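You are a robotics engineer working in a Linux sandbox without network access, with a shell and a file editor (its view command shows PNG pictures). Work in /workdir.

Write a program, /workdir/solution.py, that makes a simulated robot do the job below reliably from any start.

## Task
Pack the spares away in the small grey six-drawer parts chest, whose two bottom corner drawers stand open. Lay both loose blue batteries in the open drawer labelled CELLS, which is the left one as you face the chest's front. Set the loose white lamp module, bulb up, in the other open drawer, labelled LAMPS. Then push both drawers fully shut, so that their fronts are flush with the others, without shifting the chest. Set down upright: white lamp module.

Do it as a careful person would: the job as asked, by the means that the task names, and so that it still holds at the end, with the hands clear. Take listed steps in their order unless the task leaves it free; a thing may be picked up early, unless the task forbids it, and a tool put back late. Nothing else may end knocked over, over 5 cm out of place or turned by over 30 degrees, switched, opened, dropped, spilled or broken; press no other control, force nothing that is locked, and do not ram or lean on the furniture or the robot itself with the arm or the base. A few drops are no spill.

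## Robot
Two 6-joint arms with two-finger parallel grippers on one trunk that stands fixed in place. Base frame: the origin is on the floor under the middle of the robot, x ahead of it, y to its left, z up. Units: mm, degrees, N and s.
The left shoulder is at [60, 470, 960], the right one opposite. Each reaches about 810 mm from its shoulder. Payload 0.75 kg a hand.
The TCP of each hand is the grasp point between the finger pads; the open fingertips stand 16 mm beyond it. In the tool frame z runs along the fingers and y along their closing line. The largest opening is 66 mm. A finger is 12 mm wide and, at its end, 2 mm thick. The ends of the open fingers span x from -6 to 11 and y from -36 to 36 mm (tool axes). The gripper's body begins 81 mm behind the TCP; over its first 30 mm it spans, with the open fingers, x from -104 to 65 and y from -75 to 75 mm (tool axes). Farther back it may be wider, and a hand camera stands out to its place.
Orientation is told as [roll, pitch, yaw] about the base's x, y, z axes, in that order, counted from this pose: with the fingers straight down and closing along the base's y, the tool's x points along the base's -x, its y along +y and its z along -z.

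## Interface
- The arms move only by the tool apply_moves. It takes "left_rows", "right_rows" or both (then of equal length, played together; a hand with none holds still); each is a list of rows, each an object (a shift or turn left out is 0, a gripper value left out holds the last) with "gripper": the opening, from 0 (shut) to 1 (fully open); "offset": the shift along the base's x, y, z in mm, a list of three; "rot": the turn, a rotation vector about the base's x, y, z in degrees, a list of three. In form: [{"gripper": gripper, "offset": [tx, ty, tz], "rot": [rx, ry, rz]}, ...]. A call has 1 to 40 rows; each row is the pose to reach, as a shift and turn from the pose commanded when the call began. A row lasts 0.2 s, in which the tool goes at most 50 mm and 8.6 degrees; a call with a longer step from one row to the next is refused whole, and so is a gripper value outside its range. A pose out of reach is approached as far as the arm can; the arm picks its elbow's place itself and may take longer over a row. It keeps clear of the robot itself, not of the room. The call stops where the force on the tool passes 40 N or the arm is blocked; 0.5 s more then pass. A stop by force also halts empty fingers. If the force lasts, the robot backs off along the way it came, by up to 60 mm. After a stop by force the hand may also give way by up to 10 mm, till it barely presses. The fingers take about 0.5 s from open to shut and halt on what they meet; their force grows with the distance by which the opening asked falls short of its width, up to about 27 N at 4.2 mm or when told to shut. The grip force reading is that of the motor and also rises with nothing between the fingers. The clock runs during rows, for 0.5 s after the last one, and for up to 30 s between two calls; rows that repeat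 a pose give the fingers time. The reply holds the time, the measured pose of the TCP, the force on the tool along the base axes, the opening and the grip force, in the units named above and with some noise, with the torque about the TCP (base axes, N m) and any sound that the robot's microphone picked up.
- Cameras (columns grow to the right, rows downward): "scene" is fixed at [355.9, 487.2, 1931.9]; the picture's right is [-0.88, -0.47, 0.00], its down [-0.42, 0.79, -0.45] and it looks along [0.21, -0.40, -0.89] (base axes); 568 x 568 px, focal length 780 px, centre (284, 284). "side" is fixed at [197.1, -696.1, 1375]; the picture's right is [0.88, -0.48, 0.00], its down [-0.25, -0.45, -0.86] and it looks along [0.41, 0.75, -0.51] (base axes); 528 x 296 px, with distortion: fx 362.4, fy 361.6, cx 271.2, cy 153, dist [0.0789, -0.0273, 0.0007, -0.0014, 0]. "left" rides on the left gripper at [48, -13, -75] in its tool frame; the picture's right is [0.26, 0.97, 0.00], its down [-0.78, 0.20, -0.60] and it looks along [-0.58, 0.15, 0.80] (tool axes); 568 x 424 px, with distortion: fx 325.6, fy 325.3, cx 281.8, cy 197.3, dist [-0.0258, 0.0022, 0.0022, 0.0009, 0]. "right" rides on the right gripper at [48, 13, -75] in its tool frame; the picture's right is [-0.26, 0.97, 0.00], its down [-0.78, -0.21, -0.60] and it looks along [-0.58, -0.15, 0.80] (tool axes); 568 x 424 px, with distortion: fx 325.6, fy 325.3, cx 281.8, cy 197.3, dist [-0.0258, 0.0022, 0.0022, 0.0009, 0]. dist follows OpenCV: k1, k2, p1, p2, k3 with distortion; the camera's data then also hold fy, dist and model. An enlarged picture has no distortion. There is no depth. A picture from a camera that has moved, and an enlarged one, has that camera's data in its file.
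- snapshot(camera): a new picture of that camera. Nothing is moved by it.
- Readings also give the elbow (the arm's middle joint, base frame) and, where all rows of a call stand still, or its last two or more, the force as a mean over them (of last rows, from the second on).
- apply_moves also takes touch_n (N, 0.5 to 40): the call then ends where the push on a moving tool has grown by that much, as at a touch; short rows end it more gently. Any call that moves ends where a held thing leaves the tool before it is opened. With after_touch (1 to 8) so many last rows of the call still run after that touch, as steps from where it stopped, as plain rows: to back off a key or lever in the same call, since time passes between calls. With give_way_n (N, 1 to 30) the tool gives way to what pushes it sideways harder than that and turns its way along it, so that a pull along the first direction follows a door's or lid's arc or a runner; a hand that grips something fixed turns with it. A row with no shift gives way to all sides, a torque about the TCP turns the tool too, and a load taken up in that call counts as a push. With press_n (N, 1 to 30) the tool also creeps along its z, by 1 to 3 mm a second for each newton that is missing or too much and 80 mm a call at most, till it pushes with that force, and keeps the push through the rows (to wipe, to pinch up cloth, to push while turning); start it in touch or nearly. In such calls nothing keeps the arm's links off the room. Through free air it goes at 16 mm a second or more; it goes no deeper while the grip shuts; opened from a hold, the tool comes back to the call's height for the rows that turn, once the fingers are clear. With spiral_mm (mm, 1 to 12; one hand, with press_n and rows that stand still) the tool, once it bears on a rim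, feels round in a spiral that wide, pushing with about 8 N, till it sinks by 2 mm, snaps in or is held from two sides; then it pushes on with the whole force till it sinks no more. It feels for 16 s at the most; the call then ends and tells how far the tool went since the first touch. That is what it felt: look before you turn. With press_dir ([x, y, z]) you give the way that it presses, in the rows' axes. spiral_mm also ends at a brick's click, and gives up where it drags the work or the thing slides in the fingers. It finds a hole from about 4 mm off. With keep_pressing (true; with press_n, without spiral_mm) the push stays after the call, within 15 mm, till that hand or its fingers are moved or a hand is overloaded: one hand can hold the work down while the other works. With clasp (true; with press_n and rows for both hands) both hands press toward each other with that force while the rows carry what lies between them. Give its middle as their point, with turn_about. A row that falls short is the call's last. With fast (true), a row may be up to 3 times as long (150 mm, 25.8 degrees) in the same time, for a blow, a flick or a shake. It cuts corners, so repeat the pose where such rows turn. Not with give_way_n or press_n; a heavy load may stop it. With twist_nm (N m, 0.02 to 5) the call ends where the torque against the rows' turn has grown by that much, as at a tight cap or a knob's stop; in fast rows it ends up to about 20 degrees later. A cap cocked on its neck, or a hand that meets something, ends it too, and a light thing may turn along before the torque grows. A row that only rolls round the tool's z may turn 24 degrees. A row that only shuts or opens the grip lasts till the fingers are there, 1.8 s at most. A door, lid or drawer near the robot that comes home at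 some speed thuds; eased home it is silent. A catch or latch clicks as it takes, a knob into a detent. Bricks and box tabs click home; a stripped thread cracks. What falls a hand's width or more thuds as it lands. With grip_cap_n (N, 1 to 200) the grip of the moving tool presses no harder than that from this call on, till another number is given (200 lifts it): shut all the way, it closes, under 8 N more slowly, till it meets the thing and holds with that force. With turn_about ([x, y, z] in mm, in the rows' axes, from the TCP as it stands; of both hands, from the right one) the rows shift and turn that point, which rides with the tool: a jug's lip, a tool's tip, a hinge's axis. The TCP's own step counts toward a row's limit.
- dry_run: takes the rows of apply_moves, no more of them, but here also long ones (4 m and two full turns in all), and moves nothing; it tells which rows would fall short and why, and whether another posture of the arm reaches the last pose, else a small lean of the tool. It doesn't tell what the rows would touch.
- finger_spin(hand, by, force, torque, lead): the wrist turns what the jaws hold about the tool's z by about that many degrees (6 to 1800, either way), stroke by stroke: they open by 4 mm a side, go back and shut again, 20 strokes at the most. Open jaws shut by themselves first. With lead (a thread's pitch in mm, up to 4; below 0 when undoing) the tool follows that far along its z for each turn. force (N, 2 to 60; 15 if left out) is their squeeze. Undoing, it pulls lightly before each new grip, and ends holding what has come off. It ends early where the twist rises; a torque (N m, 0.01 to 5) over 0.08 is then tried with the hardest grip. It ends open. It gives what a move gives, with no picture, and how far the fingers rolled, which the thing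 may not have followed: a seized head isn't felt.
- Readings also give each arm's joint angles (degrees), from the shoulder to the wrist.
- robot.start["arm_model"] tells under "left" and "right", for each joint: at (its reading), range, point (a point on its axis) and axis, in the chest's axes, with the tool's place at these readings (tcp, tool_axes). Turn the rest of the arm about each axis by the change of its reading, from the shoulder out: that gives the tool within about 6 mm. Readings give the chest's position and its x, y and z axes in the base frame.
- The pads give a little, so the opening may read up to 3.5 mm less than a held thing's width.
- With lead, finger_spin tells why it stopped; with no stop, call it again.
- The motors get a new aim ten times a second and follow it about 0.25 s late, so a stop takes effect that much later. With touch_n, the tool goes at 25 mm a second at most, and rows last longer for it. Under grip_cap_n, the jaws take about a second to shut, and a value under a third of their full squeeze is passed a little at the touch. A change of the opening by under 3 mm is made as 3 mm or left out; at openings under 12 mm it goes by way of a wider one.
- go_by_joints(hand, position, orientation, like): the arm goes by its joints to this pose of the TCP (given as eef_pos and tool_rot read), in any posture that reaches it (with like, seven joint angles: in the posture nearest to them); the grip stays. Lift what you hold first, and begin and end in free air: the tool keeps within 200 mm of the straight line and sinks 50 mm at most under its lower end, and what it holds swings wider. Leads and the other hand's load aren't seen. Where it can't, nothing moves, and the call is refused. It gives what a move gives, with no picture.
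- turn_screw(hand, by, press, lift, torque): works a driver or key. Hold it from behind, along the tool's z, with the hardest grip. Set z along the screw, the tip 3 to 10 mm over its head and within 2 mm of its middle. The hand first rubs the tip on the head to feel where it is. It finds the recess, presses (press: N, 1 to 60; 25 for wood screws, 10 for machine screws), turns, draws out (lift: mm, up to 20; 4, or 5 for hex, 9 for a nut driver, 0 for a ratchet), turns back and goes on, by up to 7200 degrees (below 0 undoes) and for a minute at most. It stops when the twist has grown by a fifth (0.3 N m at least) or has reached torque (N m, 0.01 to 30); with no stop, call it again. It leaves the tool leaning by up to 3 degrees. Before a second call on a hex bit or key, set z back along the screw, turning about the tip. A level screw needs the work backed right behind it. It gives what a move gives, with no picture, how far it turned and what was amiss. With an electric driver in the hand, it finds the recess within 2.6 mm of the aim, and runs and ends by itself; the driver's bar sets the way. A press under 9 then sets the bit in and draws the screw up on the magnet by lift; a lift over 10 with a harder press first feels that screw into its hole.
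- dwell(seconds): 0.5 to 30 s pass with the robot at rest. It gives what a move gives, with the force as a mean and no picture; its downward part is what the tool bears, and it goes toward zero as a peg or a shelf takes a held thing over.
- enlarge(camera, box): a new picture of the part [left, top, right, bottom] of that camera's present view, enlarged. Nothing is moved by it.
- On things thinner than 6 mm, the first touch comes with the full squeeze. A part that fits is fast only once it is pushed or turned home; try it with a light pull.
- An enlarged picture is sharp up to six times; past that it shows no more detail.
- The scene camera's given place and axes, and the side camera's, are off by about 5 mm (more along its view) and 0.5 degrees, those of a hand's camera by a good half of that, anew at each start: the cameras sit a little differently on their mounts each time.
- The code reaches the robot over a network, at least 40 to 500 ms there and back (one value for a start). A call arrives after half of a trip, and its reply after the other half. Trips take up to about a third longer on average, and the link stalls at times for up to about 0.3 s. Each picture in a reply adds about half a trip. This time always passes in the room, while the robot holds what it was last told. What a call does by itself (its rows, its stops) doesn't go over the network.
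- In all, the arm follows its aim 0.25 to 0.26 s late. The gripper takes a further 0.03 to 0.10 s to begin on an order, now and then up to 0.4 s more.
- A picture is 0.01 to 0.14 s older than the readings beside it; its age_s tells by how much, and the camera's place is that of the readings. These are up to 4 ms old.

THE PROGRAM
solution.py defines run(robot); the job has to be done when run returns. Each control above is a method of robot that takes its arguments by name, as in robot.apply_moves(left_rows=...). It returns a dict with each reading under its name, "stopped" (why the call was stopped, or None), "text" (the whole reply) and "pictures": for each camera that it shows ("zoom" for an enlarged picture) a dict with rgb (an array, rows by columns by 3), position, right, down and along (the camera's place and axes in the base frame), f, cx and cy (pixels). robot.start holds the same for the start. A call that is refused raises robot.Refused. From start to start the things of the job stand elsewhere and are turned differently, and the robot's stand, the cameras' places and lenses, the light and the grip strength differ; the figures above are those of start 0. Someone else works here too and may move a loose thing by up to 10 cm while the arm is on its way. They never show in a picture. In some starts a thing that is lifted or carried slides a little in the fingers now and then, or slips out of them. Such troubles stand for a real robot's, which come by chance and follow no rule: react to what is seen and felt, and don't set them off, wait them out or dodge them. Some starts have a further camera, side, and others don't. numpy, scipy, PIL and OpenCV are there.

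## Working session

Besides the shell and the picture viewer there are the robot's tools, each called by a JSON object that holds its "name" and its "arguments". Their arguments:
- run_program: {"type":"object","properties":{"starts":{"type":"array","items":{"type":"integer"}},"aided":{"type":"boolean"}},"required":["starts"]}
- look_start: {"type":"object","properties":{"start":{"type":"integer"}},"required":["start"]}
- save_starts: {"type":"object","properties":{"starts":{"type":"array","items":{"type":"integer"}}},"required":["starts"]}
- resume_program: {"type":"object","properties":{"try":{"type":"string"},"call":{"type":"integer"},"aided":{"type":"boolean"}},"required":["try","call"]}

Start 0 reads:
time_s: 0.0
left_eef_pos: [316.7, 728.1, 1044.9]
left_tool_rot: [-1.5, 1.5, 0.0]
left_ft_force: [0.7, 0.1, -0.5]
left_moment: [0.0, 0.02, 0.02]
left_gripper_width: 66.0
left_gripper_force: 0.1
left_joint angles: [-45.1, 2.3, 0.0, 90.1, 0.0, 89.7, -45.2]
left_elbow: [111.4, 521.2, 1257.0]
right_eef_pos: [277.8, -83.4, 1060.8]
right_tool_rot: [-0.5, 0.3, 0.0]
right_ft_force: [1.8, 1.2, -0.3]
right_moment: [0.03, -0.01, 0.03]
right_gripper_width: 66.0
right_gripper_force: 0.1
right_joint angles: [60.6, 17.6, 0.0, 66.1, 0.0, 96.8, 60.6]
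right_elbow: [131.9, -341.1, 1228.1]
chest position: [-0.1, 0.0, 959.9]
chest axes: [[1.0, 0.0, 0.0], [0.0, 1.0, 0.0], [0.0, 0.0, 1.0]]
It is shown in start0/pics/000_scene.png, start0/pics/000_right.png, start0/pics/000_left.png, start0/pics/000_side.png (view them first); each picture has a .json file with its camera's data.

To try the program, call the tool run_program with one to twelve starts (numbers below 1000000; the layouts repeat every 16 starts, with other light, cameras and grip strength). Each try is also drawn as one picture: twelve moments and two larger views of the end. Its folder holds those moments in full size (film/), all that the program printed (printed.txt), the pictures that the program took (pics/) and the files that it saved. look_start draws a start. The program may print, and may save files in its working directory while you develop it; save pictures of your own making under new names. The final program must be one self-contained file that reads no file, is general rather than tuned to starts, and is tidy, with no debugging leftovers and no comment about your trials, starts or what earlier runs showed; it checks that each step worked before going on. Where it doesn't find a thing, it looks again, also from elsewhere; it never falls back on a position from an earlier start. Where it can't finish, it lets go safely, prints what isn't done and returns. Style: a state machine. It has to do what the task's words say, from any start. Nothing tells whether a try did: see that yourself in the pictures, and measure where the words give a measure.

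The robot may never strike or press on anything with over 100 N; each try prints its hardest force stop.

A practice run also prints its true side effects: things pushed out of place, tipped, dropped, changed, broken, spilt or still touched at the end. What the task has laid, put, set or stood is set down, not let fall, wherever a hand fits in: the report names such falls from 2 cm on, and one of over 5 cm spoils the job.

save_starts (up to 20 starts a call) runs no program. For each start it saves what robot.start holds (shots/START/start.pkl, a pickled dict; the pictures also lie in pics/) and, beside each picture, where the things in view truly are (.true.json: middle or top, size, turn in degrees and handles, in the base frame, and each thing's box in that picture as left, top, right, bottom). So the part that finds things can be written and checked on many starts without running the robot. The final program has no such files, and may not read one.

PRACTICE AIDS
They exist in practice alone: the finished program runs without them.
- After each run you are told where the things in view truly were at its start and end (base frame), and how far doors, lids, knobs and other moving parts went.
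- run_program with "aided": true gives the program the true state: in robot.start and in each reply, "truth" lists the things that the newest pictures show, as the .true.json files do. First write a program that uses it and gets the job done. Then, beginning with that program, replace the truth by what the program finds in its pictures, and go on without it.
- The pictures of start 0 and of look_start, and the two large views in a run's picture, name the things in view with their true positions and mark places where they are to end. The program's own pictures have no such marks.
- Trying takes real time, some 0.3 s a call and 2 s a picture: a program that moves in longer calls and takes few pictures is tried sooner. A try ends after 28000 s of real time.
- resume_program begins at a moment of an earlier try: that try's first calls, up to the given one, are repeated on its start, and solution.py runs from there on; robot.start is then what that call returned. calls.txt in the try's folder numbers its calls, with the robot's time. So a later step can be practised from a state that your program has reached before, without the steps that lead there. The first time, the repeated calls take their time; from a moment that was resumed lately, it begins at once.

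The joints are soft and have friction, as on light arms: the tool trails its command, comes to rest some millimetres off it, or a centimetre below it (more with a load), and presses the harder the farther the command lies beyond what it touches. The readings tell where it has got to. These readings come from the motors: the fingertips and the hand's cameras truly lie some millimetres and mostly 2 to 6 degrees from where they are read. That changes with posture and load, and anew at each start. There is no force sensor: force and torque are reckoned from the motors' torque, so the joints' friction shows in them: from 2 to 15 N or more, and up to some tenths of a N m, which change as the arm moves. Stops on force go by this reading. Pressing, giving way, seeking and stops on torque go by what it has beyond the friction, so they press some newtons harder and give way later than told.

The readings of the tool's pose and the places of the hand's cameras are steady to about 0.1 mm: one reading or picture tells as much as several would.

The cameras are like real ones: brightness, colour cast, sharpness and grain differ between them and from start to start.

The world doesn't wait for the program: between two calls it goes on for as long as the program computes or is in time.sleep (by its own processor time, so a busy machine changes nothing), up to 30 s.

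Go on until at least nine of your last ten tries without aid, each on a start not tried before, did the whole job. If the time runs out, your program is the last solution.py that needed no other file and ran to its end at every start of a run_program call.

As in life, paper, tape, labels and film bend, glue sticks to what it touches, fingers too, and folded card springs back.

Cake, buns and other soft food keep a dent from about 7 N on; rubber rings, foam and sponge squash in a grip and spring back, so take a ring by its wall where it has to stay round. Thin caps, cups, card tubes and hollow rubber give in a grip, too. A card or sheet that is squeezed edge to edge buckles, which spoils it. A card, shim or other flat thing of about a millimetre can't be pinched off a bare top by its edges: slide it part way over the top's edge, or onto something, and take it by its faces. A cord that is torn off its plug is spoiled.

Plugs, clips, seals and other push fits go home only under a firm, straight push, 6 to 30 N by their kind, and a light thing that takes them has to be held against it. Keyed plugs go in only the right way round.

```bash
cd /workdir; ls -laR . | head -60; cat start0/pics/*.json; nproc; python3 -c "import cv2, numpy, scipy; print(cv2.__version__, numpy.__version__, scipy.__version__)"; python3 --version
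```

```text
.:
total 16
drwxr-xr-x  4 agent agent 4096 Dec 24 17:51 .
drwxr-xr-x 22 root  root  4096 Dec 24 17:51 ..
drwxr-xr-x  2 agent agent 4096 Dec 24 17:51 pics
drwxr-xr-x  3 agent agent 4096 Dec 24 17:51 start0

./pics:
total 8
drwxr-xr-x 2 agent agent 4096 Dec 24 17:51 .
drwxr-xr-x 4 agent agent 4096 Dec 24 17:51 ..

./start0:
total 12
drwxr-xr-x 3 agent agent 4096 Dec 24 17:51 .
drwxr-xr-x 4 agent agent 4096 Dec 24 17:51 ..
drwxr-xr-x 2 agent agent 4096 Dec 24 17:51 pics

./start0/pics:
total 1292
drwxr-xr-x 2 agent agent   4096 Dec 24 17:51 .
drwxr-xr-x 3 agent agent   4096 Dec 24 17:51 ..
-rw-r--r-- 1 agent agent    274 Jan  1  1970 000_left.json
-rw-r--r-- 1 agent agent 251536 Jan  1  1970 000_left.png
-rw-r--r-- 1 agent agent    273 Jan  1  1970 000_right.json
-rw-r--r-- 1 agent agent 352753 Jan  1  1970 000_right.png
-rw-r--r-- 1 agent agent    197 Jan  1  1970 000_scene.json
-rw-r--r-- 1 agent agent 478818 Jan  1  1970 000_scene.png
-rw-r--r-- 1 agent agent    275 Jan  1  1970 000_side.json
-rw-r--r-- 1 agent agent 205019 Jan  1  1970 000_side.png
{"position": [269.7, 718.0, 1120.6], "right": [-0.2561, 0.9665, -0.0203], "down": [0.7901, 0.2214, 0.5716], "along": [0.557, 0.1304, -0.8203], "f": 325.6, "cx": 281.8, "cy": 197.3, "fy": 325.3, "dist": [-0.0258, 0.0022, 0.0022, 0.0009, 0], "model": "radial", "age_s": 0.021}{"position": [231.4, -70.0, 1134.0], "right": [0.2562, 0.9665, -0.0115], "down": [0.7779, -0.1991, 0.596], "along": [0.5737, -0.1616, -0.803], "f": 325.6, "cx": 281.8, "cy": 197.3, "fy": 325.3, "dist": [-0.0258, 0.0022, 0.0022, 0.0009, 0], "model": "radial", "age_s": 0.03}{"position": [355.9, 487.2, 1931.9], "right": [-0.8822, -0.4708, 0.0], "down": [-0.4199, 0.7869, -0.4522], "along": [0.2129, -0.3989, -0.8919], "f": 780.3, "cx": 284.0, "cy":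 284.0, "age_s": 0.028}{"position": [197.1, -696.1, 1375.0], "right": [0.8767, -0.481, 0.0], "down": [-0.2477, -0.4514, -0.8572], "along": [0.4124, 0.7515, -0.5149], "f": 362.4, "cx": 271.2, "cy": 153.0, "fy": 361.6, "dist": [0.0789, -0.0273, 0.0007, -0.0014, 0], "model": "radial", "age_s": 0.019}2
4.12.0 2.3.5 1.16.1
Python 3.13.15
```

View /workdir/start0/pics/000_scene.png

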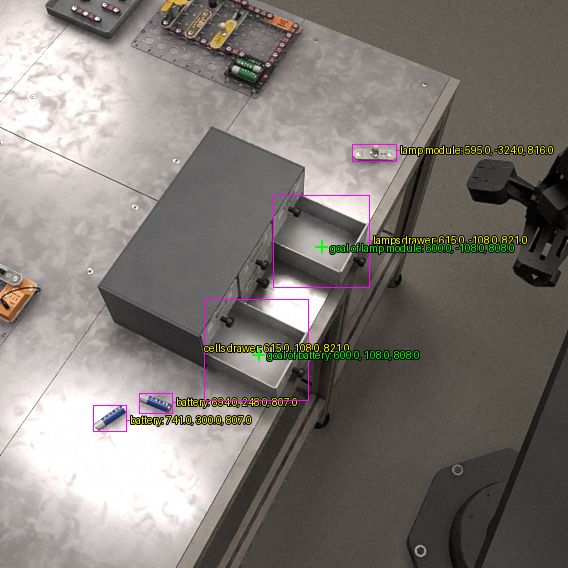

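View /workdir/start0/pics/000_right.png

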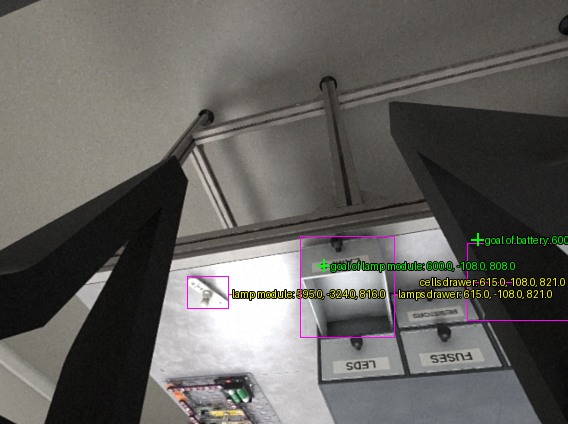

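View /workdir/start0/pics/000_left.png

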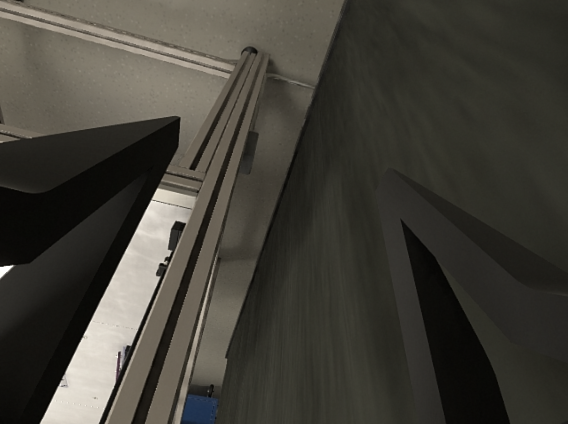

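View /workdir/start0/pics/000_side.png

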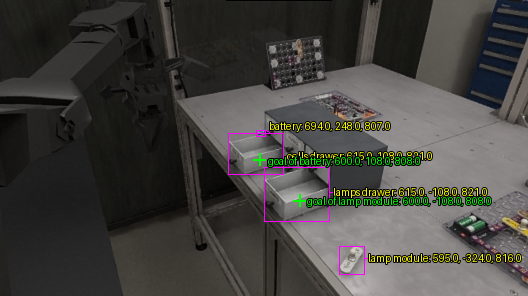

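{"name": "save_starts", "arguments": {"starts": [0,1,2,3,4,5,6,7,8,9,10,11,12,13,14,15]}}

```text
shots/0: start.pkl, pics/000_scene.true.json, pics/000_right.true.json, pics/000_left.true.json, pics/000_side.true.json
shots/1: start.pkl, pics/000_scene.true.json, pics/000_right.true.json, pics/000_left.true.json, pics/000_side.true.json
shots/2: start.pkl, pics/000_scene.true.json, pics/000_right.true.json, pics/000_left.true.json, pics/000_side.true.json
shots/3: start.pkl, pics/000_scene.true.json, pics/000_right.true.json, pics/000_left.true.json, pics/000_side.true.json
shots/4: start.pkl, pics/000_scene.true.json, pics/000_right.true.json, pics/000_left.true.json, pics/000_side.true.json
shots/5: start.pkl, pics/000_scene.true.json, pics/000_right.true.json, pics/000_left.true.json, pics/000_side.true.json
shots/6: start.pkl, pics/000_scene.true.json, pics/000_right.true.json, pics/000_left.true.json, pics/000_side.true.json
shots/7: start.pkl, pics/000_scene.true.json, pics/000_right.true.json, pics/000_left.true.json, pics/000_side.true.json
shots/8: start.pkl, pics/000_scene.true.json, pics/000_right.true.json, pics/000_left.true.json, pics/000_side.true.json
shots/9: start.pkl, pics/000_scene.true.json, pics/000_right.true.json, pics/000_left.true.json, pics/000_side.true.json
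shots/10: start.pkl, pics/000_scene.true.json, pics/000_right.true.json, pics/000_left.true.json, pics/000_side.true.json
shots/11: start.pkl, pics/000_scene.true.json, pics/000_right.true.json, pics/000_left.true.json, pics/000_side.true.json
shots/12: start.pkl, pics/000_scene.true.json, pics/000_right.true.json, pics/000_left.true.json, pics/000_side.true.json
shots/13: start.pkl, pics/000_scene.true.json, pics/000_right.true.json, pics/000_left.true.json, pics/000_side.true.json
shots/14: start.pkl, pics/000_scene.true.json, pics/000_right.true.json, pics/000_left.true.json, pics/000_side.true.json
shots/15: start.pkl, pics/000_scene.true.json, pics/000_right.true.json, pics/000_left.true.json, pics/000_side.true.json
```

```bash
cd /workdir; ls shots/0 shots/0/pics; cat shots/0/pics/000_scene.true.json; echo; python3 -c "
import pickle, numpy as np
s=pickle.load(open('shots/0/start.pkl','rb'))
for k,v in s.items():
    if k=='pictures':
        for c,p in v.items(): print(c,{a:(b if a!='rgb' else b.shape) for a,b in p.items()})
    else: print(k,repr(v))
"
```

```text
shots/0:
pics
start.pkl

shots/0/pics:
000_left.json
000_left.png
000_left.true.json
000_right.json
000_right.png
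000_right.true.json
000_scene.json
000_scene.png
000_scene.true.json
000_side.json
000_side.png
000_side.true.json
{"time_s": 0.0, "things": [{"name": "battery", "centre": [694.0, 248.0, 807.0], "size": [50.0, 14.0, 14.0], "yaw": 6.0, "tilt": 0, "foot_top_z": [800.0, 814.0], "box": [139, 393, 172, 413]}, {"name": "inside of the cells drawer", "top": [600.0, 108.0, 808.0], "size": [93.0, 116.0], "yaw": -90.0}, {"name": "battery", "centre": [741.0, 300.0, 807.0], "size": [50.0, 14.0, 14.0], "yaw": 65.0, "tilt": 0, "foot_top_z": [800.0, 814.0], "box": [93, 405, 126, 431]}, {"name": "lamp module", "centre": [595.0, -324.0, 816.0], "size": [78.0, 22.0, 33.0], "yaw": -154.0, "tilt": 0, "foot_top_z": [800.0, 833.0], "box": [352, 144, 396, 161]}, {"name": "inside of the lamps drawer", "top": [600.0, -108.0, 808.0], "size": [93.0, 116.0], "yaw": -90.0}, {"name": "cells drawer", "centre": [615.0, 108.0, 821.0], "handles": [[519.0, 108.0, 822.0]], "moves": "slides", "axis": [-1.0, 0.0, 0.0], "now": 120.0, "shut_open": [0.0, 125.0], "box": [204, 299, 308, 400]}, {"name": "lamps drawer", "centre": [615.0, -108.0, 821.0], "handles": [[519.0, -108.0, 822.0]], "moves": "slides", "axis": [-1.0, 0.0, 0.0], "now": 120.0, "shut_open": [0.0, 125.0], "box": [273, 195, 369, 287]}]}
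stopped None
text 'time_s: 0.0\nleft_eef_pos: [316.7, 728.1, 1044.9]\nleft_tool_rot: [-1.5, 1.5, 0.0]\nleft_ft_force: [0.7, 0.1, -0.5]\nleft_moment: [0.0, 0.02, 0.02]\nleft_gripper_width: 66.0\nleft_gripper_force: 0.1\nleft_joint angles: [-45.1, 2.3, 0.0, 90.1, 0.0, 89.7, -45.2]\nleft_elbow: [111.4, 521.2, 1257.0]\nright_eef_pos: [277.8, -83.4, 1060.8]\nright_tool_rot: [-0.5, 0.3, 0.0]\nright_ft_force: [1.8, 1.2, -0.3]\nright_moment: [0.03, -0.01, 0.03]\nright_gripper_width: 66.0\nright_gripper_force: 0.1\nright_joint angles: [60.6, 17.6, 0.0, 66.1, 0.0, 96.8, 60.6]\nright_elbow: [131.9, -341.1, 1228.1]\nchest position: [-0.1, 0.0, 959.9]\nchest axes: [[1.0, 0.0, 0.0], [0.0, 1.0, 0.0], [0.0, 0.0, 1.0]]'
time_s 0.0
left_eef_pos [316.7, 728.1, 1044.9]
left_tool_rot [-1.5, 1.5, 0.0]
left_ft_force [0.7, 0.1, -0.5]
left_moment [0.0, 0.02, 0.02]
left_gripper_width 66.0
left_gripper_force 0.1
left_joint angles [-45.1, 2.3, 0.0, 90.1, 0.0, 89.7, -45.2]
left_elbow [111.4, 521.2, 1257.0]
right_eef_pos [277.8, -83.4, 1060.8]
right_tool_rot [-0.5, 0.3, 0.0]
right_ft_force [1.8, 1.2, -0.3]
right_moment [0.03, -0.01, 0.03]
right_gripper_width 66.0
right_gripper_force 0.1
right_joint angles [60.6, 17.6, 0.0, 66.1, 0.0, 96.8, 60.6]
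right_elbow [131.9, -341.1, 1228.1]
chest position [-0.1, 0.0, 959.9]
chest axes [[1.0, 0.0, 0.0], [0.0, 1.0, 0.0], [0.0, 0.0, 1.0]]
scene {'position': array([ 355.9,  487.2, 1931.9]), 'right': array([-0.8822, -0.4708,  0.    ]), 'down': array([-0.4199,  0.7869, -0.4522]), 'along': array([ 0.2129, -0.3989, -0.8919]), 'f': 780.3, 'cx': 284.0, 'cy': 284.0, 'age_s': 0.028, 'rgb': (568, 568, 3)}
right {'position': array([ 231.4,  -70. , 1134. ]), 'right': array([ 0.2562,  0.9665, -0.0115]), 'down': array([ 0.7779, -0.1991,  0.596 ]), 'along': array([ 0.5737, -0.1616, -0.803 ]), 'f': 325.6, 'cx': 281.8, 'cy': 197.3, 'fy': 325.3, 'dist': array([-0.0258,  0.0022,  0.0022,  0.0009,  0.    ]), 'model': 'radial', 'age_s': 0.03, 'rgb': (424, 568, 3)}
left {'position': array([ 269.7,  718. , 1120.6]), 'right': array([-0.2561,  0.9665, -0.0203]), 'down': array([0.7901, 0.2214, 0.5716]), 'along': array([ 0.557 ,  0.1304, -0.8203]), 'f': 325.6, 'cx': 281.8, 'cy': 197.3, 'fy': 325.3, 'dist': array([-0.0258,  0.0022,  0.0022,  0.0009,  0.    ]), 'model': 'radial', 'age_s': 0.021, 'rgb': (424, 568, 3)}
side {'position': array([ 197.1, -696.1, 1375. ]), 'right': array([ 0.8767, -0.481 ,  0.    ]), 'down': array([-0.2477, -0.4514, -0.8572]), 'along': array([ 0.4124,  0.7515, -0.5149]), 'f': 362.4, 'cx': 271.2, 'cy': 153.0, 'fy': 361.6, 'dist': array([ 0.0789, -0.0273,  0.0007, -0.0014,  0.    ]), 'model': 'radial', 'age_s': 0.019, 'rgb': (296, 528, 3)}
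arm_model {'left': {'at': [-45.14, 2.33, 0.0, 90.12, -0.02, 89.68, -45.2], 'range': [[-175.0, 175.0], [-104.0, 70.0], [0.0, 0.0], [2.0, 178.0], [-175.0, 175.0], [-105.0, 126.0], [-175.0, 175.0]], 'point': [[60.0, 470.0, -48.1], [60.0, 470.0, 0.0], [60.0, 470.0, 0.0], [110.6, 520.8, 297.3], [251.5, 662.5, 288.8], [322.0, 733.3, 284.5], [319.2, 730.6, 179.9]], 'axis': [[0.0, 0.0, -1.0], [-0.7089, 0.7053, 0.0], [0.0, 0.0, 0.0], [-0.7089, 0.7053, 0.0], [-0.7047, -0.7082, 0.0427], [-0.7089, 0.7054, 0.0004], [0.0264, 0.026, 0.9993]], 'slides': [False, False, False, False, False, False, False], 'tcp': [316.8, 728.1, 84.9], 'tool_axes': [[-0.9997, 0.0005, 0.0256], [-0.0002, 0.9997, -0.026], [-0.0256, -0.026, -0.9993]]}, 'right': {'at': [60.59, 17.63, 0.0, 66.14, 0.02, 96.83, 60.55], 'range': [[-175.0, 175.0], [-104.0, 70.0], [0.0, 0.0], [2.0, 178.0], [-175.0, 175.0], [-105.0, 126.0], [-175.0, 175.0]], 'point': [[60.0, -470.0, -48.1], [60.0, -470.0, 0.0], [60.0, -470.0, 0.0], [132.5, -341.4, 267.9], [230.1, -168.2, 289.6], [278.9, -81.6, 300.4], [278.3, -82.6, 195.7]], 'axis': [[0.0, 0.0, 1.0], [-0.8712, 0.491, 0.0], [0.0, 0.0, 0.0], [-0.8712, 0.491, 0.0], [0.4881, 0.866, 0.1085], [-0.8712, 0.491, 0.0004], [-0.0055, -0.009, -0.9999]], 'slides': [False, False, False, False, False, False, False], 'tcp': [277.9, -83.4, 100.7], 'tool_axes': [[-1.0, 0.0, 0.0047], [0.0, 1.0, -0.009], [-0.0047, -0.009, -0.9999]]}}
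```

```bash
cd /workdir; mkdir -p dev; cat > dev/mont.py <<'E'
import pickle, numpy as np, cv2, sys
for cam in ['scene','side','left','right']:
    ims=[]
    for i in range(16):
        s=pickle.load(open(f'shots/{i}/start.pkl','rb'))
        if cam in s['pictures']:
            im=s['pictures'][cam]['rgb'][:,:,::-1].copy()
        else: im=np.zeros((296,528,3),np.uint8)
        cv2.putText(im,str(i)+' '+str(im.shape),(5,25),0,0.8,(0,255,255),2)
        if cam=='scene': im=cv2.resize(im,(568,568))
        elif cam=='side': im=cv2.resize(im,(528,296))
        else: im=cv2.resize(im,(400,300))
        ims.append(im)
    if cam=='scene':
        for k in range(2):
            cv2.imwrite(f'dev/m_{cam}{k}.png',np.vstack([np.hstack(ims[k*8+r*4:k*8+r*4+4]) for r in range(2)]))
    else: cv2.imwrite(f'dev/m_{cam}.png',np.vstack([np.hstack(ims[r*4:r*4+4]) for r in range(4)]))
E
python3 dev/mont.py
```

```text
(no output)
```

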